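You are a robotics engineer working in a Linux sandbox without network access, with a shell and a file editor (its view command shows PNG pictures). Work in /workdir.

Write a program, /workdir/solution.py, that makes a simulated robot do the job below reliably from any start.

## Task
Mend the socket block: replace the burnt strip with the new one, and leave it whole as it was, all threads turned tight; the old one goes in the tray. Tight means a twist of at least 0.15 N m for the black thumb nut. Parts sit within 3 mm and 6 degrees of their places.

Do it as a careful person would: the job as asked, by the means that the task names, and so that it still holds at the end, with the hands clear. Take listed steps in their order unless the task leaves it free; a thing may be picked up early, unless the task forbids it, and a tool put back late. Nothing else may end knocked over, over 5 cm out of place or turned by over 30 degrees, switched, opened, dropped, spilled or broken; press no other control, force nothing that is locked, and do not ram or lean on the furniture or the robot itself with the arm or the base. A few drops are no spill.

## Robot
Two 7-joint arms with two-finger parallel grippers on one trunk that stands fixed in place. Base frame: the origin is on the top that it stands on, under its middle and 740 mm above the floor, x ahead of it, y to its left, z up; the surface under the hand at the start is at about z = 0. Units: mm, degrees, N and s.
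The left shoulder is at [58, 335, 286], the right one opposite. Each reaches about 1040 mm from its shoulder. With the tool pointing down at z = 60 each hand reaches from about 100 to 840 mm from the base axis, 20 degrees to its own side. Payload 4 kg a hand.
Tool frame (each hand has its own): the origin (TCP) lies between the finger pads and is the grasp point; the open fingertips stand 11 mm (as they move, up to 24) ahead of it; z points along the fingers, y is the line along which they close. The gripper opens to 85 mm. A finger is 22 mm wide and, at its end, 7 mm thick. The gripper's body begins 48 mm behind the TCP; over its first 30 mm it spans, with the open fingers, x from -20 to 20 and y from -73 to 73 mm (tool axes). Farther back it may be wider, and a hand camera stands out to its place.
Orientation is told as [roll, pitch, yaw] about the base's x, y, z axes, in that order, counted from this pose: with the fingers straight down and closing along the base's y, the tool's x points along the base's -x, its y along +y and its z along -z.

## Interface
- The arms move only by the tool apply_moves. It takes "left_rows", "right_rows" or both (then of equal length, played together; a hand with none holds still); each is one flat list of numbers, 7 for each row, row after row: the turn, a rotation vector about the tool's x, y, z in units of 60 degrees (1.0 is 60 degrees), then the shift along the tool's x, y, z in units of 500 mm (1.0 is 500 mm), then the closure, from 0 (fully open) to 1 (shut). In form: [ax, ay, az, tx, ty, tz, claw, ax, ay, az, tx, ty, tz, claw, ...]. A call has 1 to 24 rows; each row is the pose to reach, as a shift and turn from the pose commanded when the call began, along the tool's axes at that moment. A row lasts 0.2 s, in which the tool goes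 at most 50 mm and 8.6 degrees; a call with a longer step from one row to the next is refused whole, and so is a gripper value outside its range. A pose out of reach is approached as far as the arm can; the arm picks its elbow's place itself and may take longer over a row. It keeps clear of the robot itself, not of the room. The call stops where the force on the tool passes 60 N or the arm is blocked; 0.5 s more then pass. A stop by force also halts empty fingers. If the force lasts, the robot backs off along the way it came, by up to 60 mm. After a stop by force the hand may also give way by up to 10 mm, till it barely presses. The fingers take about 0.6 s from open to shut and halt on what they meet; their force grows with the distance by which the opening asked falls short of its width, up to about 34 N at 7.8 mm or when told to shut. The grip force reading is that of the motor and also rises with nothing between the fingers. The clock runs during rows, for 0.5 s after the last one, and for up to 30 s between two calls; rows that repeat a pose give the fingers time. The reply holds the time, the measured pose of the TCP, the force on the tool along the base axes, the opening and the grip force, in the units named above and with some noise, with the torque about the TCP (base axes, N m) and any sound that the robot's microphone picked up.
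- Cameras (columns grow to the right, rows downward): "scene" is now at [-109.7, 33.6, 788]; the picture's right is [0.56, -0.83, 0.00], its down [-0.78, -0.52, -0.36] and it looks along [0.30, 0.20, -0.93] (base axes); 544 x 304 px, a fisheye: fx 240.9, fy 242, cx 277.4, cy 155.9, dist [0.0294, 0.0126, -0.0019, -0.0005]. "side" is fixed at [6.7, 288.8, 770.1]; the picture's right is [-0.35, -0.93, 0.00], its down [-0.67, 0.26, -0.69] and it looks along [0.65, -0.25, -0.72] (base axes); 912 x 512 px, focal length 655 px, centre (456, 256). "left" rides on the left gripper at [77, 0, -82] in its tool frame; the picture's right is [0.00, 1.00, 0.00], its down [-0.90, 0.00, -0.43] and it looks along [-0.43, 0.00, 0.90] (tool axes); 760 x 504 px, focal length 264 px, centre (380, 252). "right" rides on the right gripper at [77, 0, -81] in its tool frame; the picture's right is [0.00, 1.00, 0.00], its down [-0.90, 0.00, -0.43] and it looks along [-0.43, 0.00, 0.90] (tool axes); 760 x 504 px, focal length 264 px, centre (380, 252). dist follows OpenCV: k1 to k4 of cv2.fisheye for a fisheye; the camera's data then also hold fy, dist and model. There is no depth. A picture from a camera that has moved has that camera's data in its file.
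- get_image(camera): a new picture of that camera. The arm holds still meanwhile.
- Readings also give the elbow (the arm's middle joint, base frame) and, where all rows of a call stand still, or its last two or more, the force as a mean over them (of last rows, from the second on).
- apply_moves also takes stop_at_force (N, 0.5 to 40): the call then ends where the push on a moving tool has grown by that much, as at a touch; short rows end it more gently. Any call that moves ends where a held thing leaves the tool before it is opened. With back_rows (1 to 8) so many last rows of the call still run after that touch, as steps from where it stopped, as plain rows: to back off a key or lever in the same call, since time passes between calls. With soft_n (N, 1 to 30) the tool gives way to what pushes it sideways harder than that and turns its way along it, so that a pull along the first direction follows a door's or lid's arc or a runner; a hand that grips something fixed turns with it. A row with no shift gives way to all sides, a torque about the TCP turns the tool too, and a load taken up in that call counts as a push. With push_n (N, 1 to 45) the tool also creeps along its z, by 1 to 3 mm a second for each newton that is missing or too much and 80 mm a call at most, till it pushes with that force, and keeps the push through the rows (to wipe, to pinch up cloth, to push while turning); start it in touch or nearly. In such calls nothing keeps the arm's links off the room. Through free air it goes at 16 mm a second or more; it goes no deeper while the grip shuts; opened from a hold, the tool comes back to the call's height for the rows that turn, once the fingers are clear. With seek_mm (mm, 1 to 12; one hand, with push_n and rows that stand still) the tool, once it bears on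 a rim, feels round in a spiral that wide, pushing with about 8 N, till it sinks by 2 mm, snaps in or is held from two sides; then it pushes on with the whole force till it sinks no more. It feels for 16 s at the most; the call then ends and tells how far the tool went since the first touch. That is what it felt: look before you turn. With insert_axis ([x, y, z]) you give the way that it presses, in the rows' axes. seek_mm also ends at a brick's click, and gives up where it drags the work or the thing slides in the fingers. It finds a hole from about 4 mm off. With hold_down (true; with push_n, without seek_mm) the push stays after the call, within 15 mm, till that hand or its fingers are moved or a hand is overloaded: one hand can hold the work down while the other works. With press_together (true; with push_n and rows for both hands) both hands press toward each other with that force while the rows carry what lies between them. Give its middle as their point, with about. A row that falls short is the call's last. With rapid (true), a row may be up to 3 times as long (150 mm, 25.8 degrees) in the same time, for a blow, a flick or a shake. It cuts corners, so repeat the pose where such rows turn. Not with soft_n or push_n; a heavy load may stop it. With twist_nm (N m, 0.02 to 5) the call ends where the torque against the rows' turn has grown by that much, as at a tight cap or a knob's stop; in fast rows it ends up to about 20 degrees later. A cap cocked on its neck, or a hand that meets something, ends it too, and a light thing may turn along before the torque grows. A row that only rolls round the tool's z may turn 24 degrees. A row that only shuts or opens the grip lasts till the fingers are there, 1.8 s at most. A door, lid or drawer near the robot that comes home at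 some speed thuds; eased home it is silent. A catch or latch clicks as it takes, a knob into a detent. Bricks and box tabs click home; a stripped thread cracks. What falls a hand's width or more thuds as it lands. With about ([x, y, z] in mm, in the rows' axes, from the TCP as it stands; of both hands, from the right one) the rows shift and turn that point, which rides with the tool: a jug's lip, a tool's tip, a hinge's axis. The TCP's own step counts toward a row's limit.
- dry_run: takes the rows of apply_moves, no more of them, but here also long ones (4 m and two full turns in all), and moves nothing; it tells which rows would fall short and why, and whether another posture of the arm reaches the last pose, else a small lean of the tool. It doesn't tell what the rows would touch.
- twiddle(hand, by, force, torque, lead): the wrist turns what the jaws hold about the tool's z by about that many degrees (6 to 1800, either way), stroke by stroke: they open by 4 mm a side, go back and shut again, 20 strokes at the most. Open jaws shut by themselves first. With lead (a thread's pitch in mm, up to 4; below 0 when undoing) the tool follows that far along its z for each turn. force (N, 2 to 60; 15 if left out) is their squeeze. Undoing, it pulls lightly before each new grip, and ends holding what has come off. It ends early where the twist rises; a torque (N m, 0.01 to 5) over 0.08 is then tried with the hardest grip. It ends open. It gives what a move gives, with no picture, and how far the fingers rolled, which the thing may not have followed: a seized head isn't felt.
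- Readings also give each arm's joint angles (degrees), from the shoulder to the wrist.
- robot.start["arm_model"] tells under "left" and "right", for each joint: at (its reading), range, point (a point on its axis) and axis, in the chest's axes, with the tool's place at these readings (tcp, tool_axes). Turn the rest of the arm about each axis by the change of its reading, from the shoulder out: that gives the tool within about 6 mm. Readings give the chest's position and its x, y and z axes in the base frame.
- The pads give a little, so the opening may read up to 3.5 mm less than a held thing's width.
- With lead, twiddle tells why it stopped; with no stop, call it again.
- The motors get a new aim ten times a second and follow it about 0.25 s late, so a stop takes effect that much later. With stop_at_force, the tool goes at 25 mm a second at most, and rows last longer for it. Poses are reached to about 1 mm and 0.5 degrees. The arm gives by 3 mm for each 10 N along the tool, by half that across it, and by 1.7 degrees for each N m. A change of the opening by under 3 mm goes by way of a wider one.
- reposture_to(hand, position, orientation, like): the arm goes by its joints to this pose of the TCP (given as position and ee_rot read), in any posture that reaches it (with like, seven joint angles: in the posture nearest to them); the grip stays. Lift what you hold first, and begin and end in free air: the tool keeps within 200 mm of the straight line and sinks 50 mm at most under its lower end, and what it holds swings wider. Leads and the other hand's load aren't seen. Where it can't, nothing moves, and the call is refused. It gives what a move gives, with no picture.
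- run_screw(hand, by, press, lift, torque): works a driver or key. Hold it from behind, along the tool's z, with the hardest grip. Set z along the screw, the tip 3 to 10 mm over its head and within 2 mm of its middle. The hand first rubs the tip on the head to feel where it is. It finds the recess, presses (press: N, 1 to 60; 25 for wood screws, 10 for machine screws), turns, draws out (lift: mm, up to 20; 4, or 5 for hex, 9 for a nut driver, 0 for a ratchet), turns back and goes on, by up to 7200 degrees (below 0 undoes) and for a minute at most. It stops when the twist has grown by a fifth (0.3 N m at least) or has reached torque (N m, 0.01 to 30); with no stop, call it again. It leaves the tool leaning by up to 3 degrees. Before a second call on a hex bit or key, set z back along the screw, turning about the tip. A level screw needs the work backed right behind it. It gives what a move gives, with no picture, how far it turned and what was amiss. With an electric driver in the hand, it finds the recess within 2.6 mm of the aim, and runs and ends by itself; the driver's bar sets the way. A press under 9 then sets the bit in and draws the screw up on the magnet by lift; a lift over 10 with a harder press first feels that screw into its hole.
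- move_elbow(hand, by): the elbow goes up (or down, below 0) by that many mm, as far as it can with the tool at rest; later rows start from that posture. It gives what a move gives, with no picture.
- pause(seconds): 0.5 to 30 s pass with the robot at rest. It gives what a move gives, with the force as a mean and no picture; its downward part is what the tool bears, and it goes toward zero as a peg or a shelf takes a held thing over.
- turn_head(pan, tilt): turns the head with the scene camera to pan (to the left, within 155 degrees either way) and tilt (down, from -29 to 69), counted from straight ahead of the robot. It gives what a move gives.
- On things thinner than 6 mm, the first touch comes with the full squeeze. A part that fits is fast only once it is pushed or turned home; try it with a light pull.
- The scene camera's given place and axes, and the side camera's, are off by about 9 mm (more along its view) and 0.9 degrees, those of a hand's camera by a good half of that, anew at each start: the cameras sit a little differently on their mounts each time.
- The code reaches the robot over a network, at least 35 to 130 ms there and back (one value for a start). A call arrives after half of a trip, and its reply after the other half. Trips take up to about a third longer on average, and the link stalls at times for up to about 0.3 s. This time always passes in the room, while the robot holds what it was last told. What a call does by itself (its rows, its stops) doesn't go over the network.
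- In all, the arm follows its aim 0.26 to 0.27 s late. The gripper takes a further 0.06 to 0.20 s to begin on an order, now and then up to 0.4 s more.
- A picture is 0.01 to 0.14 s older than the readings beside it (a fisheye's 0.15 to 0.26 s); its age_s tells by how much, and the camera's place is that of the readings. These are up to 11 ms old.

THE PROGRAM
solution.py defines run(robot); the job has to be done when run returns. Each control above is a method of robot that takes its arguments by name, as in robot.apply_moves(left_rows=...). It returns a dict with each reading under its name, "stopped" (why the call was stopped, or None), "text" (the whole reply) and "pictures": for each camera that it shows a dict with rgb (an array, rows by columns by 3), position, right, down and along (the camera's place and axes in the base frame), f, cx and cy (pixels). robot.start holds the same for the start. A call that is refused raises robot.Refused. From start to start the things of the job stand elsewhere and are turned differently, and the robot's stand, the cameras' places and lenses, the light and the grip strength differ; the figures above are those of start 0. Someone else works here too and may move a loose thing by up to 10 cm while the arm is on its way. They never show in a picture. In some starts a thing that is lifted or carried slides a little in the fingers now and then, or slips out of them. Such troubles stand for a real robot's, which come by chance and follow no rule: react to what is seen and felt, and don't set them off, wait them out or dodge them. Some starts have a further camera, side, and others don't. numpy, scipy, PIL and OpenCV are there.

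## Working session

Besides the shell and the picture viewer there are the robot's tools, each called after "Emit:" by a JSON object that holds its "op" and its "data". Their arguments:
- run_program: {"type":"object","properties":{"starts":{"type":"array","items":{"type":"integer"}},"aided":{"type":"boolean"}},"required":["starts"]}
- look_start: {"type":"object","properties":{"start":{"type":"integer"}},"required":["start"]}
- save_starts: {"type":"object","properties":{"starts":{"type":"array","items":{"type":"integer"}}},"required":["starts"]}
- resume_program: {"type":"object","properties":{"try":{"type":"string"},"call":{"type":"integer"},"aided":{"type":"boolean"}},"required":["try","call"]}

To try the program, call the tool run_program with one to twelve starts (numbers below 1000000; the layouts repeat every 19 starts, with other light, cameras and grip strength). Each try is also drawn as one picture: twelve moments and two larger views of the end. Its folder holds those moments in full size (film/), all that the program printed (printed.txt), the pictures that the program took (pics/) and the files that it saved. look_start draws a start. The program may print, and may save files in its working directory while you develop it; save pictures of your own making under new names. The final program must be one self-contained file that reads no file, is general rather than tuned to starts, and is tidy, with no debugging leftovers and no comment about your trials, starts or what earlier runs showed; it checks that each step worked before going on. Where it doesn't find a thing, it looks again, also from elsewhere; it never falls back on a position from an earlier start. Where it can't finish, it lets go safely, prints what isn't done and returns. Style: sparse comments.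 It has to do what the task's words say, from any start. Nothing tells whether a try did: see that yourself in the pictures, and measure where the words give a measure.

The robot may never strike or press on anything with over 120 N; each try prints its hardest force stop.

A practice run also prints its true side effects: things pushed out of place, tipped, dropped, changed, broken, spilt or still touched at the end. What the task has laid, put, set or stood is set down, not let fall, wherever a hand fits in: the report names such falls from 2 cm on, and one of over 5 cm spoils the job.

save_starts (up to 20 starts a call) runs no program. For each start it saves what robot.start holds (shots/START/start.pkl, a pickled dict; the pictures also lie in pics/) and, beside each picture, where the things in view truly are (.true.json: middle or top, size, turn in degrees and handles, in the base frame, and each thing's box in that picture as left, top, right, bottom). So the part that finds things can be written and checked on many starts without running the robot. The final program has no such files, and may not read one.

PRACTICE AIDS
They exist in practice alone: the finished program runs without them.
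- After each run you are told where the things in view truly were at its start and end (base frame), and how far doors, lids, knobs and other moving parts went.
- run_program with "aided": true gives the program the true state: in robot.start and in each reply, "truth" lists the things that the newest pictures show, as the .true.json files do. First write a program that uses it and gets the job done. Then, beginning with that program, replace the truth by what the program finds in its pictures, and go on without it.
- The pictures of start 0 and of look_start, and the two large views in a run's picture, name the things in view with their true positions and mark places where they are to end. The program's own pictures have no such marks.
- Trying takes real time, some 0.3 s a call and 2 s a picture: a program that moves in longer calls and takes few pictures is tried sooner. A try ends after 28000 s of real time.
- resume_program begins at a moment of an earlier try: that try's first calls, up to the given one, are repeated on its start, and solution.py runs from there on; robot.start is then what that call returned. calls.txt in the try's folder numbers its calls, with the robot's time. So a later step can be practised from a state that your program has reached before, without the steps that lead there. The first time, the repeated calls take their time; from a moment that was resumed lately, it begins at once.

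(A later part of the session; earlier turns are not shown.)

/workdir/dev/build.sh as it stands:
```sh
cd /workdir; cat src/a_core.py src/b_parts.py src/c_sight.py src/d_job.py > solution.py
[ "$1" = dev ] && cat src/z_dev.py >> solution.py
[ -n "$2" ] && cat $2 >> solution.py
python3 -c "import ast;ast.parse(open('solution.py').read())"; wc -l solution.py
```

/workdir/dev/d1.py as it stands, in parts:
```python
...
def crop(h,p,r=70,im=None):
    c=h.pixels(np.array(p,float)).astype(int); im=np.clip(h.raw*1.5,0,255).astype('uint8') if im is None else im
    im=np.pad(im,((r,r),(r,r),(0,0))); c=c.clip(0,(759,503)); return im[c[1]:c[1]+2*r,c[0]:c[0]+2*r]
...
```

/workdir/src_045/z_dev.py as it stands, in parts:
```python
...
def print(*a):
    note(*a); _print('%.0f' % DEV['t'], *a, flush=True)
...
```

Emit:
{"op": "run_program", "data": {"starts": [145,146,147,148,149,150,151,152,153,154,155,156]}}

```text
start 145: the program ran to its end; ended at 1349 s after 842 calls; force stops 0; side effects: none; picture: runs/046_start145/film.png
truly, at the start (base frame, mm): new strip middle [891.0, 63.0, 18.0], turned 109.0 degrees; orange block cover middle [655.0, 70.0, 30.0], turned 180.0 degrees; white outlet middle [725.0, 70.0, 43.0], turned 180.0 degrees; white outlet middle [655.0, 70.0, 43.0], turned 180.0 degrees; white outlet middle [585.0, 70.0, 43.0], turned 180.0 degrees; black thumb nut middle [786.0, 70.0, 49.0], turned -180.0 degrees; black thumb nut middle [524.0, 70.0, 49.0], turned -180.0 degrees; tray top [372.0, -68.0, 14.0], turned 0.0 degrees; tray middle [372.0, -68.0, 21.0], turned -180.0 degrees; grey socket block base middle [630.0, 92.0, 32.0], turned 180.0 degrees; socket block leaflet middle [593.0, -259.0, 133.0], turned -177.0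 degrees; plywood repair board middle [655.0, 10.0, 8.0], turned -180.0 degrees
truly, at the end (base frame, mm): new strip middle [657.0, 83.0, 26.0], turned 180.0 degrees; orange block cover middle [657.0, 69.0, 30.0], turned 180.0 degrees; white outlet middle [727.0, 69.0, 43.0], turned 180.0 degrees; white outlet middle [657.0, 69.0, 43.0], turned 180.0 degrees; white outlet middle [587.0, 69.0, 43.0], turned 180.0 degrees; black thumb nut middle [788.0, 68.0, 49.0], turned -163.0 degrees; black thumb nut middle [526.0, 70.0, 49.0], turned -131.0 degrees; burnt strip middle [373.0, -70.0, 22.0], turned 180.0 degrees; tray top [373.0, -69.0, 14.0], turned 0.0 degrees; socket block leaflet middle [593.0, -259.0, 133.0], turned -177.0 degrees
Setback: the new strip is no longer where it was.
The socket block is mended and the burnt strip is in the tray.

start 146: the program ran to its end; ended at 1301 s after 825 calls; force stops 0; side effects: none; picture: runs/046_start146/film.png
truly, at the start (base frame, mm): new strip middle [997.0, -107.0, 18.0], turned 117.0 degrees; orange block cover middle [655.0, 70.0, 30.0], turned 180.0 degrees; white outlet middle [725.0, 70.0, 43.0], turned 180.0 degrees; white outlet middle [655.0, 70.0, 43.0], turned 180.0 degrees; white outlet middle [585.0, 70.0, 43.0], turned 180.0 degrees; black thumb nut middle [786.0, 70.0, 49.0], turned -180.0 degrees; black thumb nut middle [524.0, 70.0, 49.0], turned -180.0 degrees; tray top [372.0, -68.0, 14.0], turned 0.0 degrees; tray middle [372.0, -68.0, 21.0], turned -180.0 degrees; socket block leaflet middle [652.0, -292.0, 133.0], turned 176.0 degrees; grey socket block base middle [630.0, 92.0, 32.0], turned 180.0 degrees; plywood repair board middle [655.0, 10.0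, 8.0], turned -180.0 degrees
truly, at the end (base frame, mm): new strip middle [657.0, 82.0, 26.0], turned 180.0 degrees; orange block cover middle [657.0, 68.0, 30.0], turned 180.0 degrees; white outlet middle [726.0, 68.0, 43.0], turned 179.0 degrees; white outlet middle [656.0, 68.0, 43.0], turned -180.0 degrees; white outlet middle [586.0, 69.0, 43.0], turned 180.0 degrees; black thumb nut middle [787.0, 67.0, 49.0], turned -166.0 degrees; black thumb nut middle [525.0, 69.0, 49.0], turned -131.0 degrees; burnt strip middle [373.0, -72.0, 22.0], turned 180.0 degrees; tray top [373.0, -70.0, 14.0], turned 0.0 degrees
Setback: there is no way to carry the new strip.
Setback: the left arm has no room for a pose.
The socket block is mended and the burnt strip is in the tray.

start 147: the program ran to its end; ended at 1188 s after 770 calls; force stops 0; side effects: none; picture: runs/046_start147/film.png
truly, at the start (base frame, mm): new strip middle [691.0, -98.0, 18.0], turned 163.0 degrees; orange block cover middle [655.0, 70.0, 30.0], turned 180.0 degrees; white outlet middle [725.0, 70.0, 43.0], turned 180.0 degrees; white outlet middle [655.0, 70.0, 43.0], turned 180.0 degrees; white outlet middle [585.0, 70.0, 43.0], turned 180.0 degrees; black thumb nut middle [786.0, 70.0, 49.0], turned -180.0 degrees; black thumb nut middle [524.0, 70.0, 49.0], turned -180.0 degrees; tray top [372.0, -68.0, 14.0], turned 0.0 degrees; tray middle [372.0, -68.0, 21.0], turned -180.0 degrees; plywood repair board middle [655.0, 10.0, 8.0], turned -180.0 degrees; grey socket block base middle [630.0, 92.0, 32.0], turned 180.0 degrees; socket block leaflet middle [721.0, -279.0, 133.0], turned -175.0 degrees
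truly, at the end (base frame, mm): new strip middle [657.0, 82.0, 26.0], turned 180.0 degrees; orange block cover middle [657.0, 69.0, 30.0], turned 179.0 degrees; white outlet middle [727.0, 69.0, 43.0], turned 179.0 degrees; white outlet middle [657.0, 69.0, 43.0], turned 180.0 degrees; white outlet middle [587.0, 69.0, 43.0], turned 179.0 degrees; black thumb nut middle [788.0, 68.0, 49.0], turned -169.0 degrees; black thumb nut middle [526.0, 70.0, 49.0], turned -134.0 degrees; burnt strip middle [373.0, -69.0, 22.0], turned 180.0 degrees; tray top [374.0, -69.0, 14.0], turned 0.0 degrees
The socket block is mended and the burnt strip is in the tray.

start 148: the program ran to its end; ended at 1351 s after 854 calls; force stops 0; side effects: none; picture: runs/046_start148/film.png
truly, at the start (base frame, mm): new strip middle [1006.0, -147.0, 16.0], turned -131.0 degrees; orange block cover middle [655.0, 70.0, 30.0], turned 180.0 degrees; white outlet middle [725.0, 70.0, 43.0], turned 180.0 degrees; white outlet middle [655.0, 70.0, 43.0], turned 180.0 degrees; white outlet middle [585.0, 70.0, 43.0], turned 180.0 degrees; black thumb nut middle [786.0, 70.0, 49.0], turned -180.0 degrees; black thumb nut middle [524.0, 70.0, 49.0], turned -180.0 degrees; tray top [372.0, -68.0, 14.0], turned 0.0 degrees; tray middle [372.0, -68.0, 21.0], turned -180.0 degrees; grey socket block base middle [630.0, 92.0, 32.0], turned 180.0 degrees; socket block leaflet middle [673.0, -288.0, 133.0], turned -174.0 degrees; plywood repair board middle [655.0, 10.0, 8.0], turned -180.0 degrees
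truly, at the end (base frame, mm): new strip middle [660.0, 85.0, 26.0], turned 179.0 degrees; orange block cover middle [660.0, 71.0, 30.0], turned 179.0 degrees; white outlet middle [729.0, 71.0, 43.0], turned 180.0 degrees; white outlet middle [659.0, 71.0, 43.0], turned 179.0 degrees; white outlet middle [589.0, 72.0, 43.0], turned 180.0 degrees; black thumb nut middle [790.0, 70.0, 49.0], turned -150.0 degrees; black thumb nut middle [528.0, 72.0, 49.0], turned -142.0 degrees; burnt strip middle [372.0, -66.0, 22.0], turned 179.0 degrees; tray top [375.0, -66.0, 14.0], turned 0.0 degrees
The socket block is mended and the burnt strip is in the tray.

start 149: the program ran to its end; ended at 1304 s after 800 calls; force stops 0; side effects: none; picture: runs/046_start149/film.png
truly, at the start (base frame, mm): new strip middle [993.0, -151.0, 14.0], turned 161.0 degrees; orange block cover middle [655.0, 70.0, 30.0], turned 180.0 degrees; white outlet middle [725.0, 70.0, 43.0], turned 180.0 degrees; white outlet middle [655.0, 70.0, 43.0], turned 180.0 degrees; white outlet middle [585.0, 70.0, 43.0], turned 180.0 degrees; black thumb nut middle [786.0, 70.0, 49.0], turned -180.0 degrees; black thumb nut middle [524.0, 70.0, 49.0], turned -180.0 degrees; tray top [372.0, -68.0, 14.0], turned 0.0 degrees; socket block leaflet middle [584.0, -285.0, 133.0], turned 174.0 degrees; tray middle [372.0, -68.0, 21.0], turned -180.0 degrees; grey socket block base middle [630.0, 92.0, 32.0], turned 180.0 degrees; plywood repair board middle [655.0, 10.0, 8.0], turned -180.0 degrees
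truly, at the end (base frame, mm): new strip middle [658.0, 84.0, 26.0], turned 179.0 degrees; orange block cover middle [658.0, 70.0, 30.0], turned 180.0 degrees; white outlet middle [728.0, 70.0, 43.0], turned 180.0 degrees; white outlet middle [658.0, 70.0, 43.0], turned 179.0 degrees; white outlet middle [588.0, 70.0, 43.0], turned 180.0 degrees; black thumb nut middle [789.0, 69.0, 49.0], turned -148.0 degrees; black thumb nut middle [527.0, 70.0, 49.0], turned -135.0 degrees; burnt strip middle [375.0, -69.0, 22.0], turned 180.0 degrees; tray top [374.0, -68.0, 14.0], turned 0.0 degrees; socket block leaflet middle [584.0, -285.0, 133.0], turned 174.0 degrees
The socket block is mended and the burnt strip is in the tray.

start 150: the program ran to its end; ended at 1101 s after 729 calls; force stops 0; side effects: none; picture: runs/046_start150/film.png
truly, at the start (base frame, mm): new strip middle [738.0, 508.0, 18.0], turned -139.0 degrees; orange block cover middle [449.0, 477.0, 30.0], turned -135.0 degrees; white outlet middle [499.0, 527.0, 43.0], turned -135.0 degrees; white outlet middle [449.0, 477.0, 43.0], turned -135.0 degrees; white outlet middle [400.0, 428.0, 43.0], turned -135.0 degrees; black thumb nut middle [542.0, 570.0, 49.0], turned -135.0 degrees; black thumb nut middle [356.0, 385.0, 49.0], turned -135.0 degrees; tray top [347.0, 180.0, 14.0], turned 45.0 degrees; tray middle [347.0, 180.0, 21.0], turned -135.0 degrees; socket block leaflet middle [633.0, 152.0, 133.0], turned -129.0 degrees; grey socket block base middle [416.0, 475.0, 32.0], turned -135.0 degrees; plywood repair board middle [492.0, 435.0, 8.0], turned -135.0 degrees
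truly, at the end (base frame, mm): new strip middle [439.0, 488.0, 26.0], turned -136.0 degrees; orange block cover middle [450.0, 478.0, 30.0], turned -135.0 degrees; white outlet middle [499.0, 527.0, 43.0], turned -135.0 degrees; white outlet middle [449.0, 478.0, 43.0], turned -135.0 degrees; white outlet middle [400.0, 429.0, 43.0], turned -136.0 degrees; black thumb nut middle [543.0, 570.0, 49.0], turned -86.0 degrees; black thumb nut middle [356.0, 386.0, 49.0], turned -83.0 degrees; burnt strip middle [346.0, 181.0, 22.0], turned -135.0 degrees; tray top [346.0, 180.0, 14.0], turned 45.0 degrees
Setback: stopped in row 1 (left hand): the held thing left the tool.
The socket block is mended and the burnt strip is in the tray.

start 151: the program ran to its end; ended at 1146 s after 773 calls; force stops 0; side effects: none; picture: runs/046_start151/film.png
truly, at the start (base frame, mm): new strip middle [526.0, 410.0, 18.0], turned 78.0 degrees; orange block cover middle [414.0, 442.0, 30.0], turned -135.0 degrees; white outlet middle [463.0, 491.0, 43.0], turned -135.0 degrees; white outlet middle [414.0, 442.0, 43.0], turned -135.0 degrees; white outlet middle [364.0, 392.0, 43.0], turned -135.0 degrees; black thumb nut middle [506.0, 534.0, 49.0], turned -135.0 degrees; black thumb nut middle [321.0, 349.0, 49.0], turned -135.0 degrees; tray top [311.0, 144.0, 14.0], turned 45.0 degrees; tray middle [311.0, 144.0, 21.0], turned -135.0 degrees; grey socket block base middle [381.0, 439.0, 32.0], turned -135.0 degrees; socket block leaflet middle [614.0, 140.0, 133.0], turned -132.0 degrees; plywood repair board middle [456.0, 399.0, 8.0], turned -135.0 degrees
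truly, at the end (base frame, mm): new strip middle [405.0, 454.0, 26.0], turned 45.0 degrees; orange block cover middle [415.0, 444.0, 30.0], turned -136.0 degrees; white outlet middle [465.0, 493.0, 43.0], turned -136.0 degrees; white outlet middle [415.0, 444.0, 43.0], turned -136.0 degrees; white outlet middle [365.0, 395.0, 43.0], turned -135.0 degrees; black thumb nut middle [508.0, 536.0, 49.0], turned -73.0 degrees; black thumb nut middle [322.0, 352.0, 49.0], turned -44.0 degrees; burnt strip middle [312.0, 147.0, 22.0], turned -135.0 degrees; tray top [311.0, 146.0, 14.0], turned 45.0 degrees
Setback: stopped in row 3 (left hand): the held thing left the tool.
Setback: stopped in row 3 (left hand): the held thing left the tool.
The socket block is mended and the burnt strip is in the tray.

start 152: the program ran to its end; ended at 1301 s after 848 calls; force stops 0; side effects: none; picture: runs/046_start152/film.png
truly, at the start (base frame, mm): new strip middle [973.0, -22.0, 18.0], turned 95.0 degrees; orange block cover middle [655.0, 70.0, 30.0], turned 180.0 degrees; white outlet middle [725.0, 70.0, 43.0], turned 180.0 degrees; white outlet middle [655.0, 70.0, 43.0], turned 180.0 degrees; white outlet middle [585.0, 70.0, 43.0], turned 180.0 degrees; black thumb nut middle [786.0, 70.0, 49.0], turned -180.0 degrees; black thumb nut middle [524.0, 70.0, 49.0], turned -180.0 degrees; tray top [372.0, -68.0, 14.0], turned 0.0 degrees; tray middle [372.0, -68.0, 21.0], turned -180.0 degrees; grey socket block base middle [630.0, 92.0, 32.0], turned 180.0 degrees; plywood repair board middle [655.0, 10.0, 8.0], turned -180.0 degrees; socket block leaflet middle [739.0, -283.0, 133.0], turned -171.0 degrees
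truly, at the end (base frame, mm): new strip middle [656.0, 83.0, 26.0], turned 179.0 degrees; orange block cover middle [657.0, 69.0, 30.0], turned 180.0 degrees; white outlet middle [727.0, 69.0, 43.0], turned 180.0 degrees; white outlet middle [657.0, 69.0, 43.0], turned 179.0 degrees; white outlet middle [587.0, 70.0, 43.0], turned 179.0 degrees; black thumb nut middle [788.0, 69.0, 49.0], turned -166.0 degrees; black thumb nut middle [526.0, 70.0, 49.0], turned -138.0 degrees; burnt strip middle [372.0, -69.0, 22.0], turned 180.0 degrees; tray top [373.0, -69.0, 14.0], turned 0.0 degrees
The socket block is mended and the burnt strip is in the tray.

start 153: the program ran to its end; ended at 1319 s after 812 calls; force stops 0; side effects: none; picture: runs/046_start153/film.png
truly, at the start (base frame, mm): new strip middle [874.0, -70.0, 18.0], turned 141.0 degrees; orange block cover middle [655.0, 70.0, 30.0], turned 180.0 degrees; white outlet middle [725.0, 70.0, 43.0], turned 180.0 degrees; white outlet middle [655.0, 70.0, 43.0], turned 180.0 degrees; white outlet middle [585.0, 70.0, 43.0], turned 180.0 degrees; black thumb nut middle [786.0, 70.0, 49.0], turned -180.0 degrees; black thumb nut middle [524.0, 70.0, 49.0], turned -180.0 degrees; tray top [372.0, -68.0, 14.0], turned 0.0 degrees; tray middle [372.0, -68.0, 21.0], turned -180.0 degrees; socket block leaflet middle [661.0, -265.0, 133.0], turned 177.0 degrees; grey socket block base middle [630.0, 92.0, 32.0], turned 180.0 degrees; plywood repair board middle [655.0, 10.0, 8.0], turned -180.0 degrees
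truly, at the end (base frame, mm): new strip middle [655.0, 84.0, 26.0], turned 179.0 degrees; orange block cover middle [655.0, 70.0, 30.0], turned 180.0 degrees; white outlet middle [726.0, 70.0, 43.0], turned -180.0 degrees; white outlet middle [656.0, 70.0, 43.0], turned 180.0 degrees; white outlet middle [586.0, 70.0, 43.0], turned 180.0 degrees; black thumb nut middle [787.0, 70.0, 49.0], turned -154.0 degrees; black thumb nut middle [525.0, 70.0, 49.0], turned -134.0 degrees; burnt strip middle [371.0, -69.0, 22.0], turned 180.0 degrees; tray top [372.0, -68.0, 14.0], turned 0.0 degrees
Setback: the new strip is no longer where it was.
The socket block is mended and the burnt strip is in the tray.

start 154: the program ran to its end; ended at 1011 s after 686 calls; force stops 0; side effects: none; picture: runs/046_start154/film.png
truly, at the start (base frame, mm): new strip middle [663.0, 572.0, 18.0], turned 67.0 degrees; orange block cover middle [449.0, 477.0, 30.0], turned -135.0 degrees; white outlet middle [499.0, 527.0, 43.0], turned -135.0 degrees; white outlet middle [449.0, 477.0, 43.0], turned -135.0 degrees; white outlet middle [400.0, 428.0, 43.0], turned -135.0 degrees; black thumb nut middle [542.0, 570.0, 49.0], turned -135.0 degrees; black thumb nut middle [356.0, 385.0, 49.0], turned -135.0 degrees; tray top [347.0, 180.0, 14.0], turned 45.0 degrees; tray middle [347.0, 180.0, 21.0], turned -135.0 degrees; grey socket block base middle [416.0, 475.0, 32.0], turned -135.0 degrees; plywood repair board middle [492.0, 435.0, 8.0], turned -135.0 degrees; socket block leaflet middle [720.0, 252.0, 133.0], turned -140.0 degrees
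truly, at the end (base frame, mm): new strip middle [440.0, 488.0, 26.0], turned 44.0 degrees; orange block cover middle [449.0, 478.0, 30.0], turned -135.0 degrees; white outlet middle [499.0, 527.0, 43.0], turned -135.0 degrees; white outlet middle [449.0, 478.0, 43.0], turned -136.0 degrees; white outlet middle [400.0, 429.0, 43.0], turned -135.0 degrees; black thumb nut middle [543.0, 570.0, 49.0], turned -75.0 degrees; black thumb nut middle [356.0, 386.0, 49.0], turned -122.0 degrees; burnt strip middle [346.0, 180.0, 22.0], turned -135.0 degrees; tray top [346.0, 181.0, 14.0], turned 45.0 degrees
The socket block is mended and the burnt strip is in the tray.

start 155: the program ran to its end; ended at 1231 s after 769 calls; force stops 0; side effects: none; picture: runs/046_start155/film.png
truly, at the start (base frame, mm): new strip middle [865.0, -142.0, 16.0], turned 119.0 degrees; orange block cover middle [555.0, 70.0, 30.0], turned 180.0 degrees; white outlet middle [625.0, 70.0, 43.0], turned 180.0 degrees; white outlet middle [555.0, 70.0, 43.0], turned 180.0 degrees; white outlet middle [485.0, 70.0, 43.0], turned 180.0 degrees; black thumb nut middle [686.0, 70.0, 49.0], turned -180.0 degrees; black thumb nut middle [424.0, 70.0, 49.0], turned -180.0 degrees; tray top [272.0, -68.0, 14.0], turned 0.0 degrees; socket block leaflet middle [541.0, -270.0, 133.0], turned -173.0 degrees; grey socket block base middle [530.0, 92.0, 32.0], turned 180.0 degrees; tray middle [272.0, -68.0, 21.0], turned -180.0 degrees; plywood repair board middle [555.0, 10.0, 8.0], turned -180.0 degrees
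truly, at the end (base frame, mm): new strip middle [554.0, 84.0, 26.0], turned 180.0 degrees; orange block cover middle [554.0, 71.0, 30.0], turned 180.0 degrees; white outlet middle [624.0, 70.0, 43.0], turned 179.0 degrees; white outlet middle [554.0, 71.0, 43.0], turned -180.0 degrees; white outlet middle [484.0, 71.0, 43.0], turned 180.0 degrees; black thumb nut middle [685.0, 70.0, 49.0], turned -139.0 degrees; black thumb nut middle [423.0, 71.0, 49.0], turned -114.0 degrees; burnt strip middle [272.0, -69.0, 22.0], turned -180.0 degrees; tray top [272.0, -68.0, 14.0], turned 0.0 degrees; socket block leaflet middle [541.0, -270.0, 133.0], turned -173.0 degrees
The socket block is mended and the burnt strip is in the tray.

start 156: the program ran to its end; ended at 844 s after 536 calls; force stops 0; side effects: none; picture: runs/046_start156/film.png
truly, at the start (base frame, mm): new strip middle [872.0, 43.0, 18.0], turned -78.0 degrees; orange block cover middle [655.0, 70.0, 30.0], turned 180.0 degrees; white outlet middle [725.0, 70.0, 43.0], turned 180.0 degrees; white outlet middle [655.0, 70.0, 43.0], turned 180.0 degrees; white outlet middle [585.0, 70.0, 43.0], turned 180.0 degrees; black thumb nut middle [786.0, 70.0, 49.0], turned -180.0 degrees; black thumb nut middle [524.0, 70.0, 49.0], turned -180.0 degrees; tray top [372.0, -68.0, 14.0], turned 0.0 degrees; socket block leaflet middle [567.0, -285.0, 133.0], turned -175.0 degrees; tray middle [372.0, -68.0, 21.0], turned -180.0 degrees; grey socket block base middle [630.0, 92.0, 32.0], turned 180.0 degrees; plywood repair board middle [655.0, 10.0, 8.0], turned -180.0 degrees
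truly, at the end (base frame, mm): blue contact strip middle [656.0, 55.0, 26.0], turned -180.0 degrees; new strip middle [696.0, -41.0, 18.0], turned -30.0 degrees; orange block cover middle [656.0, 290.0, 12.0], turned -180.0 degrees; white outlet middle [727.0, 199.0, 9.0], turned 180.0 degrees; white outlet middle [658.0, 200.0, 9.0], turned 180.0 degrees; white outlet middle [587.0, 200.0, 9.0], turned -180.0 degrees; black thumb nut middle [784.0, 189.0, 8.0], turned -127.0 degrees; black thumb nut middle [524.0, 190.0, 8.0], turned -83.0 degrees; burnt strip middle [639.0, 110.0, 16.0], turned -179.0 degrees; tray top [372.0, -69.0, 14.0], turned 0.0 degrees; socket block leaflet middle [567.0, -285.0, 133.0], turned -175.0 degrees
Setback: the burnt strip slipped out of the fingers.
Setback: the burnt strip lay awkwardly.
Setback: the burnt strip lay awkwardly.
Setback: the burnt strip lay awkwardly.
Setback: the burnt strip lay awkwardly.
Setback: the burnt strip lay awkwardly.
Setback: the burnt strip lay awkwardly.
Setback: the burnt strip lay awkwardly.
Setback: the burnt strip lay awkwardly.
Stopped: a step failed every time. Not done: put the burnt strip in the tray; fit the new strip; snap on the far outlet; snap on the middle outlet; snap on the near outlet; put on the cover; see that the outlets are home; screw the near thumb nut tight; screw the far thumb nut tight; see that the outlets stayed home; take the hand away.
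```

View /workdir/runs/046_start156/film.png

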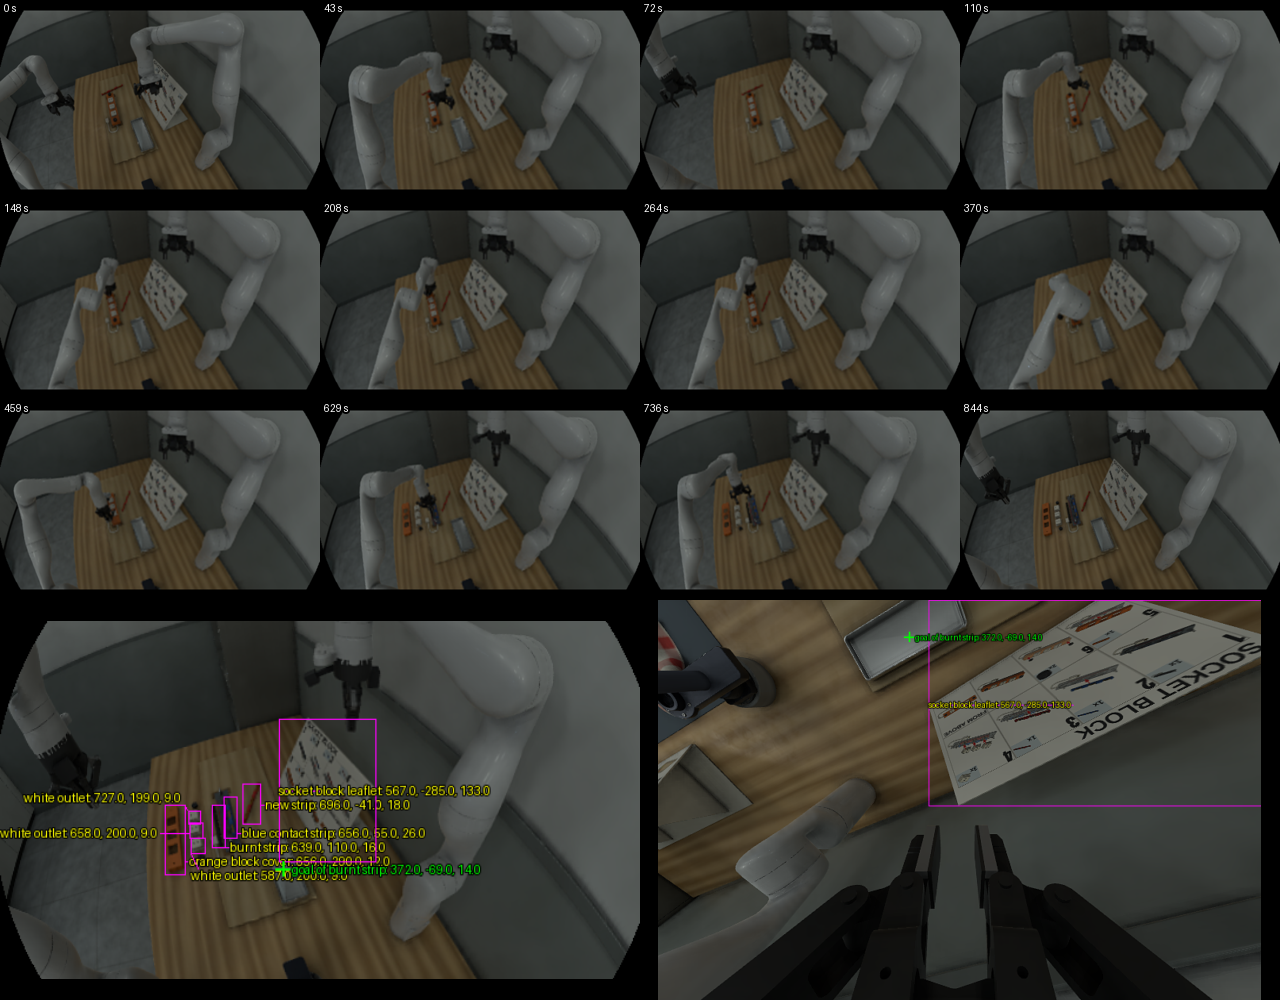

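```bash
cd /workdir; cp -r src src_046; cp solution.py src_046/solution_clean.py; ls runs/046_start156 ; ls runs/046_start156/pics | wc -l; ls runs/046_start156/pics | tail -4; wc -l runs/046_start156/calls.txt; sed -n '1,3p' runs/046_start156/calls.txt | cut -c1-250; cat src/z_dev.py; cat dev/x_state.py
```

```text
calls.txt
film
film.png
pics
printed.txt
solution.py
134
577_left.json
577_left.png
580_left.json
580_left.png
536 runs/046_start156/calls.txt
1 3.4 s apply_moves
2 5.0 s apply_moves
3 10.3 s apply_moves


# DEV instrumentation
import pickle, sys, time, traceback
np.set_printoptions(precision=1, suppress=True, linewidth=220)
DEV = dict(t=0, log=[], trace=open('trace.txt', 'w'), truth=[], job=None)
NAMES = {'thumb nut': 'thumb nut', 'cover': 'block cover', 'outlet': 'white outlet', 'new strip': 'new strip', 'burnt strip': 'burnt strip', 'tray': 'tray'}
def note(*a):
    line = ' '.join(['%.0f' % DEV['t']] + [('%.2f' % v if isinstance(v, float) else str(v)) for v in a])
    DEV['trace'].write('## ' + line + '\n'); DEV['trace'].flush()
_print = print
def print(*a):
    note(*a); _print('%.0f' % DEV['t'], *a, flush=True)
def stack():
    names, fr = [], sys._getframe(2)
    while fr:
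        if fr.f_code.co_name not in ('wrapped', 'play', 'go', 'attempt', 'run', 'shift', 'shoot', '<module>', 'ask', 'picture', 'push') and fr.f_globals is globals(): names.append(fr.f_code.co_name)
        fr = fr.f_back
    return names
def true_of(kind, pose):
    c = [t for t in DEV['truth'] if NAMES.get(kind.name, '?') in t['name'] and 'centre' in t]
    if not c: return ''
    mid = pose.at(UP * kind.size[2] / 2); t = min(c, key=lambda t: norm(mid - t['centre']))
    return 'err %s yaw %.1f truetilt %s' % ((mid - t['centre']) @ flat((0, 0, 0), DEV['job'].block.heading).R, wrap(pose.heading - t['yaw'], kind.period), t.get('tilt'))
def hook(cls, name, after):
    inner = getattr(cls, name)
    def wrapped(self, *a, **k):
        r = inner(self, *a, **k); after(self, r, *a, **k); return r
    setattr(cls, name, wrapped)
class Spy:
    def __init__(self, robot): self._r, self.n = robot, 0
    def __getattr__(self, name):
        f = getattr(self._r, name)
        if name in ('start', 'Refused'): return f
        def wrapped(**k):
            r = f(**k); self.n += 1; job = DEV['job']; names = stack()
            if 'truth' in r and name == 'get_image': DEV['truth'] = r['truth']
            if name == 'get_image':
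                DEV['log'].append(dict(tag=' '.join(names), cam=k['camera'], truth=[t for t in r.get('truth', []) if 'centre' in t], n=self.n,
                                       arms={a.side: (a.pose.p, a.pose.R, a.q, a.width) for a in job.rig.arms}, mounts={a.side: (m.p, m.R) for a, m in job.eyes.mounts.items()},
                                       held=job.load and (job.load.kind.name, job.held.p, job.held.R), block=job.block and (job.block.p, job.block.heading)))
                pickle.dump(DEV['log'], open('log.pkl', 'wb'))
                DEV['trace'].write('%d picture %d %s\n' % (self.n, len(DEV['log']) - 1, names[:4])); return r
            if name == 'pause': DEV['t'] = r['t']; return r
            DEV['t'] = r['t']; DEV['last'] = r; side = k.get('hand') or ('right' if 'right_rows' in k else 'left' if 'left_rows' in k else job.worker.side)
            DEV['trace'].write('%d %.1f %s %s %s p%s w%.1f g%.0f f%s tq%s %s %s\n' % (self.n, r['t'], side[0], '<'.join(names[1:4]), {a: b for a, b in k.items() if 'rows' not in a and a not in ('hand', 'position', 'orientation', 'like', 'insert_axis')} or '', r[side + '_position'], r[side + '_gripper_width'], r[side + '_finger_force'], r.get(side + '_mean force', r[side + '_wrist_force']), r[side + '_wrist_torque'], r['stopped'] or '', r.get('heard') or ''))
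            if job.load and 'truth' in r:
                DEV['truth'] = r['truth']; T = Pose(r[job.carrier.side + '_position'], Rotation.from_euler('xyz', r[job.carrier.side + '_ee_rot'], degrees=True).as_matrix() @ LEVEL)
                DEV['trace'].write('   held %s %s\n' % (job.load.kind.name, true_of(job.load.kind, T @ job.held)))
            DEV['trace'].flush()
            if r.get('heard'): note('  heard', r['heard'], names[1:4])
            if 'seek_mm' in k: note('  seek', r['stopped'], r[side + '_position'], [l for l in r['text'].split('\n') if 'touch' in l or 'seek' in l])
            return r
        return wrapped
_init = Job.__init__
def init(self, robot): DEV['job'] = self; _init(self, robot if isinstance(robot, Spy) else Spy(robot))
Job.__init__ = init
_attempt = Job.attempt
def attempt(self, step, *a, **k):
    P = lambda p: p and (p.p.tolist(), p.R.tolist())
    DEV.setdefault('states', []).append(dict(n=self.rig.robot.n, block=P(self.block), leaflet=P(self.eyes.leaflet), worker=self.worker.side, snaps=self.rig.snaps, holding=self.holding,
        mounts={a.side: P(m) for a, m in self.eyes.mounts.items()}, parts=[(P(p.pose), P(p.spot), p.steady) for p in self.parts],
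        start={k: v for k, v in self.rig.robot.start.items() if k in ('arm_model', 'chest position', 'chest axes')}))
    pickle.dump(DEV['states'], open('states.pkl', 'wb'))
    note('====', getattr(step, '__name__', ''), a[0].kind.name if a else '', 'cpu %.0f' % time.process_time()); return _attempt(self, step, *a, **k)
Job.attempt = attempt
def loc(job, p): return job.block.local(p.p), round(wrap(p.heading - job.block.heading), 1), 'tilt %.1f' % p.tilt
hook(Finder, 'locate', lambda s, r, part: note('  located', part.kind.name, *loc(s, part.pose), true_of(part.kind, part.pose)))
hook(Finder, 'study', lambda s, r, part, guess: note('  study', part.kind.name, r, *loc(s, part.pose if r else guess), true_of(part.kind, part.pose) if r else ''))
hook(Finder, 'move_block', lambda s, r, b: note('  block', b.p, b.heading))
hook(Eyes, 'calibrate', lambda s, r, arm, *a: note('  mount', s.mounts[arm].p, rotvec(s.mounts[arm].R)))
hook(Finder, 'look_round', lambda s, r: note('  leaflet', s.eyes.leaflet and loc(s, s.eyes.leaflet)))
hook(Job, 'lay_out', lambda s, r: note('  spots', *[s.block.local(p.spot.p).round() for p in s.parts if p.spot]))
hook(Job, 'plan_fetch', lambda s, r, *a: r and note('  fetch', r[0].side, r[1].p, facing(r[1]), 'lean', np.degrees(np.arccos(min(1, -r[1].R[2, 2]))), r[3], 'to', r[-1].p))
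hook(Job, 'tighten', lambda s, r, *a: note('  twist', float(r), 'heading %.0f' % facing(s.worker.pose), s.worker.width))
hook(Handler, 'touch_down', lambda s, r, *a: note('  touch', float(r)))
_lower = Handler.put_in
def lower(s, end, *a):
    try: return _lower(s, end, *a)
    finally: note('  seat', (s.worker.pose.p - end.p) @ s.block.R)
Handler.put_in = lower
hook(Arm, 'press', lambda s, r, *a, **k: note('  press', a, k, float(r), s.pose.p))
_confirm = confirm
def confirm(kind, shots, guess, ways=LYING):
    r = _confirm(kind, shots, guess, ways)
    DEV['trace'].write('   confirm %s %s ways%s moved %s sure %.2f\n' % (kind.name, stack()[:3], ways, r[0].p - guess.p, r[1])); return r
_check = Handler.check_hold
def check(s, arm):
    before = s.held
    try: return _check(s, arm)
    finally: note('  hold', s.load.kind.name, true_of(s.load.kind, arm.pose @ before), 'changed', s.held.p - before.p, rotvec(before.R.T @ s.held.R))
Handler.check_hold = check
_play = Arm.play
def play(s, way, **o):
    a0, p0 = s.aim.p, s.pose.p
    r = _play(s, way, **o)
    if not r and 'push_n' not in o: DEV['trace'].write('   aim %s %s\n' % (s.side, ' '.join('%.2f' % v for v in (*a0, *p0, *s.aim.p, *s.pose.p, len(way)))))
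    return r
Arm.play = play
_way = Handler.lowest_way
def lowest(s, arm, q, start, end, load, *a):
    r = _way(s, arm, q, start, end, load, *a)
    if r and s.load and s.load.kind.long is None: note('  way', s.load.kind.name, *['(%d,%d,%d)' % (*s.block.local((p @ s.held).p)[:2].round(), round(placed(p, load)[:, 2].min() - 4)) for p in r])
    return r
Handler.lowest_way = lowest
hook(Handler, 'plan_rescue', lambda s, r, part: r and note('  rescue', 'tilt %.0f' % part.pose.tilt, 'grip', s.block.local(r[0].p), 'head %.0f lean %.0f open %.0f' % (facing(r[0]) - s.block.heading, angle_about(r[0].R[:, 1], -UP, r[0].R[:, 2]), r[2]), 'end', s.block.local(r[3].p), 'head %.0f lean %.0f' % (facing(r[3]) - s.block.heading, angle_about(r[3].R[:, 1], -UP, r[3].R[:, 2])), 'left %.0f' % (r[3] @ r[0].inverse() @ part.pose).tilt, 'cpu %.0f' % time.process_time()))

class Resumed:
    def __init__(s, r):
        s.r = r; s.Refused = r.Refused
        s.start = {**r.pause(seconds=.5), **STATE['start'], 'pictures': {c: r.get_image(camera=c)['pictures'][c] for c in ('left', 'right')}}
    def __getattr__(s, n): return getattr(s.r, n)
def restored(robot):
    P = lambda p: p and Pose(p[0], np.array(p[1]))
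    job = Job(Resumed(robot)); job.block = B = P(STATE['block'])
    job.worker, job.helper = sorted(job.rig.arms, key=lambda a: a.side != STATE['worker']); job.share_work(); job.move_block(B)
    job.eyes.leaflet = L = P(STATE['leaflet']); job.solids['leaflet'] = Solid(L.at(LEAFLET.corners), 8)
    job.eyes.mounts = {a: P(STATE['mounts'][a.side]) for a in job.rig.arms}; job.rig.snaps = STATE['snaps']
    for part, (pose, spot, steady) in zip(job.parts, STATE['parts']): part.pose, part.spot, part.steady = P(pose), P(spot), steady
    def bare(points): l = B.local(points); return (l[..., 1] < 330) & (l[..., 1] > -240) & ~((np.abs(l[..., 0] + 135) < 80) & (np.abs(l[..., 1] - 35) < 48)) & ~((np.abs(l[..., 0]) < 162) & (np.abs(l[..., 1]) < 40))
    job.bare = bare
    return job
def truth_near(job, part):
    c = [t for t in DEV['truth'] if NAMES[part.kind.name] in t['name'] and 'centre' in t]
    return min(c, key=lambda t: norm(part.pose.p - t['centre']), default=None)
def tell(job, t): return t and 'at %s yaw %.0f tilt %d' % (job.block.local(t['centre']).round(), wrap(t['yaw'] - job.block.heading), t['tilt'])
def drop(job, part, u, v, z, turn=0):
    """Takes the part and lets it fall from that place (bottom height z)."""
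    arm = job.worker; target = job.block @ flat((u, v, z), turn)
    job.take(part, target); end = job.tool_for(part.kind, job.held, target)
    top = max(end.p[2], arm.pose.p[2] + 66 - part.pose.p[2])
    arm.go(arm.corrected(Pose((*arm.pose.p[:2], top), arm.pose.R)), 15); arm.go(Pose((*end.p[:2], top), end.R), 25); arm.go(arm.corrected(end), 5, stop_at_force=3)
    arm.opening = part.kind.held + 8; arm.play([arm.aim] * 3)
```

```bash
cd /workdir; ls runs/046_start156/pics/*.png | sed 's#.*/##' | tail -28 | paste -sd' '; sed -n '425,536p' runs/046_start156/calls.txt | awk '{printf "%s:%s:%s ", $1,$2,substr($4,1,5)}'; python3 - <<'E'
from PIL import Image
import glob
fs=sorted(glob.glob('/workdir/runs/046_start156/pics/*.png'))
sel=[fs[-24],fs[-22],fs[-21],fs[-1]]
print(sel)
W=Image.new('RGB',(1520,1008))
for i,f in enumerate(sel): W.paste(Image.open(f),(760*(i%2),504*(i//2)))
W.save('/tmp/m.png')
E
```

```text
443_left.png 446_left.png 449_left.png 452_left.png 463_left.png 466_left.png 469_left.png 472_left.png 484_left.png 487_left.png 490_left.png 493_left.png 506_left.png 509_left.png 512_left.png 515_left.png 527_left.png 530_left.png 533_left.png 537_left.png 549_left.png 552_left.png 555_left.png 558_left.png 571_left.png 574_left.png 577_left.png 580_left.png
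425:696.3:get_i 426:698.8:apply 427:699.7:apply 428:702.9:apply 429:704.1:apply 430:705.1:apply 431:706.3:apply 432:707.1:apply 433:708.6:apply 434:710.8:apply 435:711.9:pause 436:711.9:get_i 437:715.0:apply 438:716.1:pause 439:716.1:get_i 440:717.4:apply 441:718.4:pause 442:718.5:get_i 443:720.1:apply 444:721.2:pause 445:721.3:get_i 446:725.3:apply 447:726.3:apply 448:727.8:apply 449:730.8:apply 450:732.0:apply 451:733.0:apply 452:734.2:apply 453:735.0:apply 454:736.4:apply 455:739.1:apply 456:740.2:pause 457:740.3:get_i 458:742.6:apply 459:743.7:pause 460:743.8:get_i 461:744.8:apply 462:745.9:pause 463:746.0:get_i 464:747.8:apply 465:748.9:pause 466:748.9:get_i 467:751.3:apply 468:752.3:apply 469:753.1:apply 470:756.1:apply 471:757.3:apply 472:758.3:apply 473:759.5:apply 474:760.3:apply 475:761.6:apply 476:764.3:apply 477:765.4:pause 478:765.4:get_i 479:768.5:apply 480:769.6:pause 481:769.6:get_i 482:771.5:apply 483:772.6:pause 484:772.6:get_i 485:774.2:apply 486:775.2:pause 487:775.3:get_i 488:778.9:apply 489:779.9:apply 490:780.7:apply 491:783.9:apply 492:785.1:apply 493:786.6:apply 494:787.8:apply 495:788.6:apply 496:790.2:apply 497:792.4:apply 498:793.5:pause 499:793.5:get_i 500:796.6:apply 501:797.7:pause 502:797.8:get_i 503:799.6:apply 504:800.6:pause 505:800.7:get_i 506:802.2:apply 507:803.3:pause 508:803.4:get_i 509:806.4:apply 510:807.4:apply 511:808.4:apply 512:811.6:apply 513:812.8:apply 514:813.8:apply 515:815.0:apply 516:815.8:apply 517:817.4:apply 518:819.6:apply 519:820.7:pause 520:820.7:get_i 521:823.8:apply 522:824.9:pause 523:824.9:get_i 524:826.2:apply 525:827.2:pause 526:827.3:get_i 527:829.9:apply 528:831.0:pause 529:831.0:get_i 530:834.2:apply 531:835.2:apply 532:838.2:apply 533:839.4:apply 534:840.2:apply 535:841.0:apply 536:844.2:apply ['/workdir/runs/046_start156/pics/463_left.png',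 '/workdir/runs/046_start156/pics/469_left.png', '/workdir/runs/046_start156/pics/472_left.png', '/workdir/runs/046_start156/pics/580_left.png']
```

View /tmp/m.png

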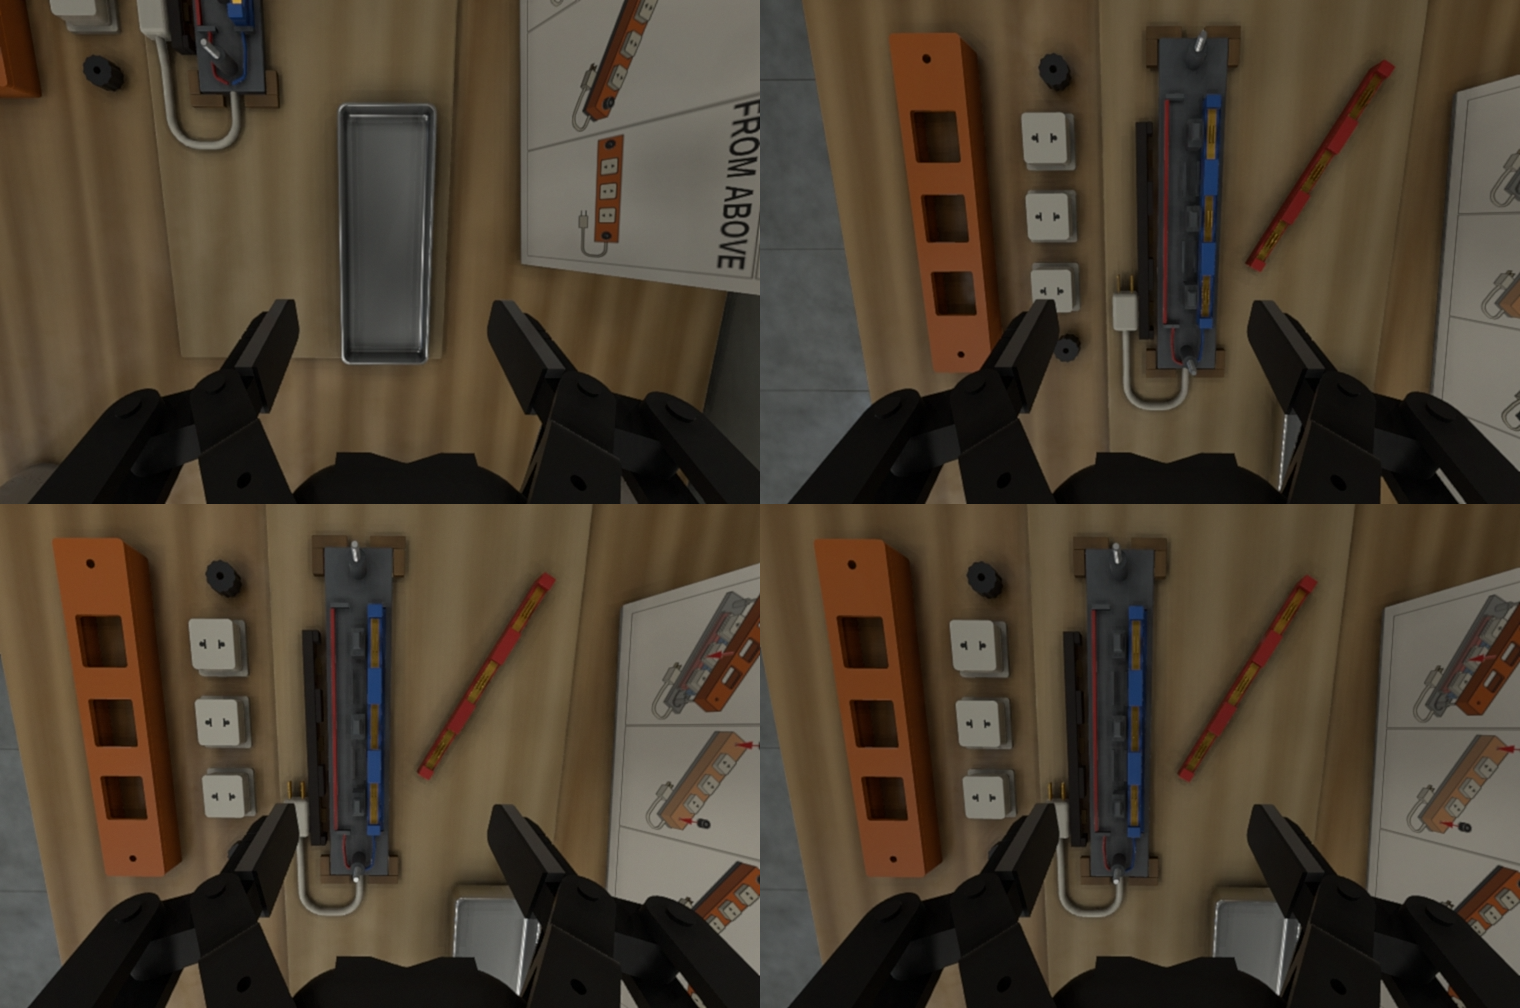

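```bash
cd /workdir; bash dev/build.sh dev; python3 - <<'E'
from PIL import Image
im=Image.open('/workdir/runs/046_start156/pics/472_left.png').crop((270,20,430,400)).resize((640,1520),Image.LANCZOS)
im2=Image.open('/workdir/runs/046_start156/pics/469_left.png').crop((340,20,500,400)).resize((640,1520),Image.LANCZOS)
W=Image.new('RGB',(1280,1520)); W.paste(im,(0,0)); W.paste(im2,(640,0))
W=W.point(lambda v:int(255*(v/255)**.55)).rotate(-90,expand=True); W.save('/tmp/m.png')
E
```

```text
2026 solution.py
```

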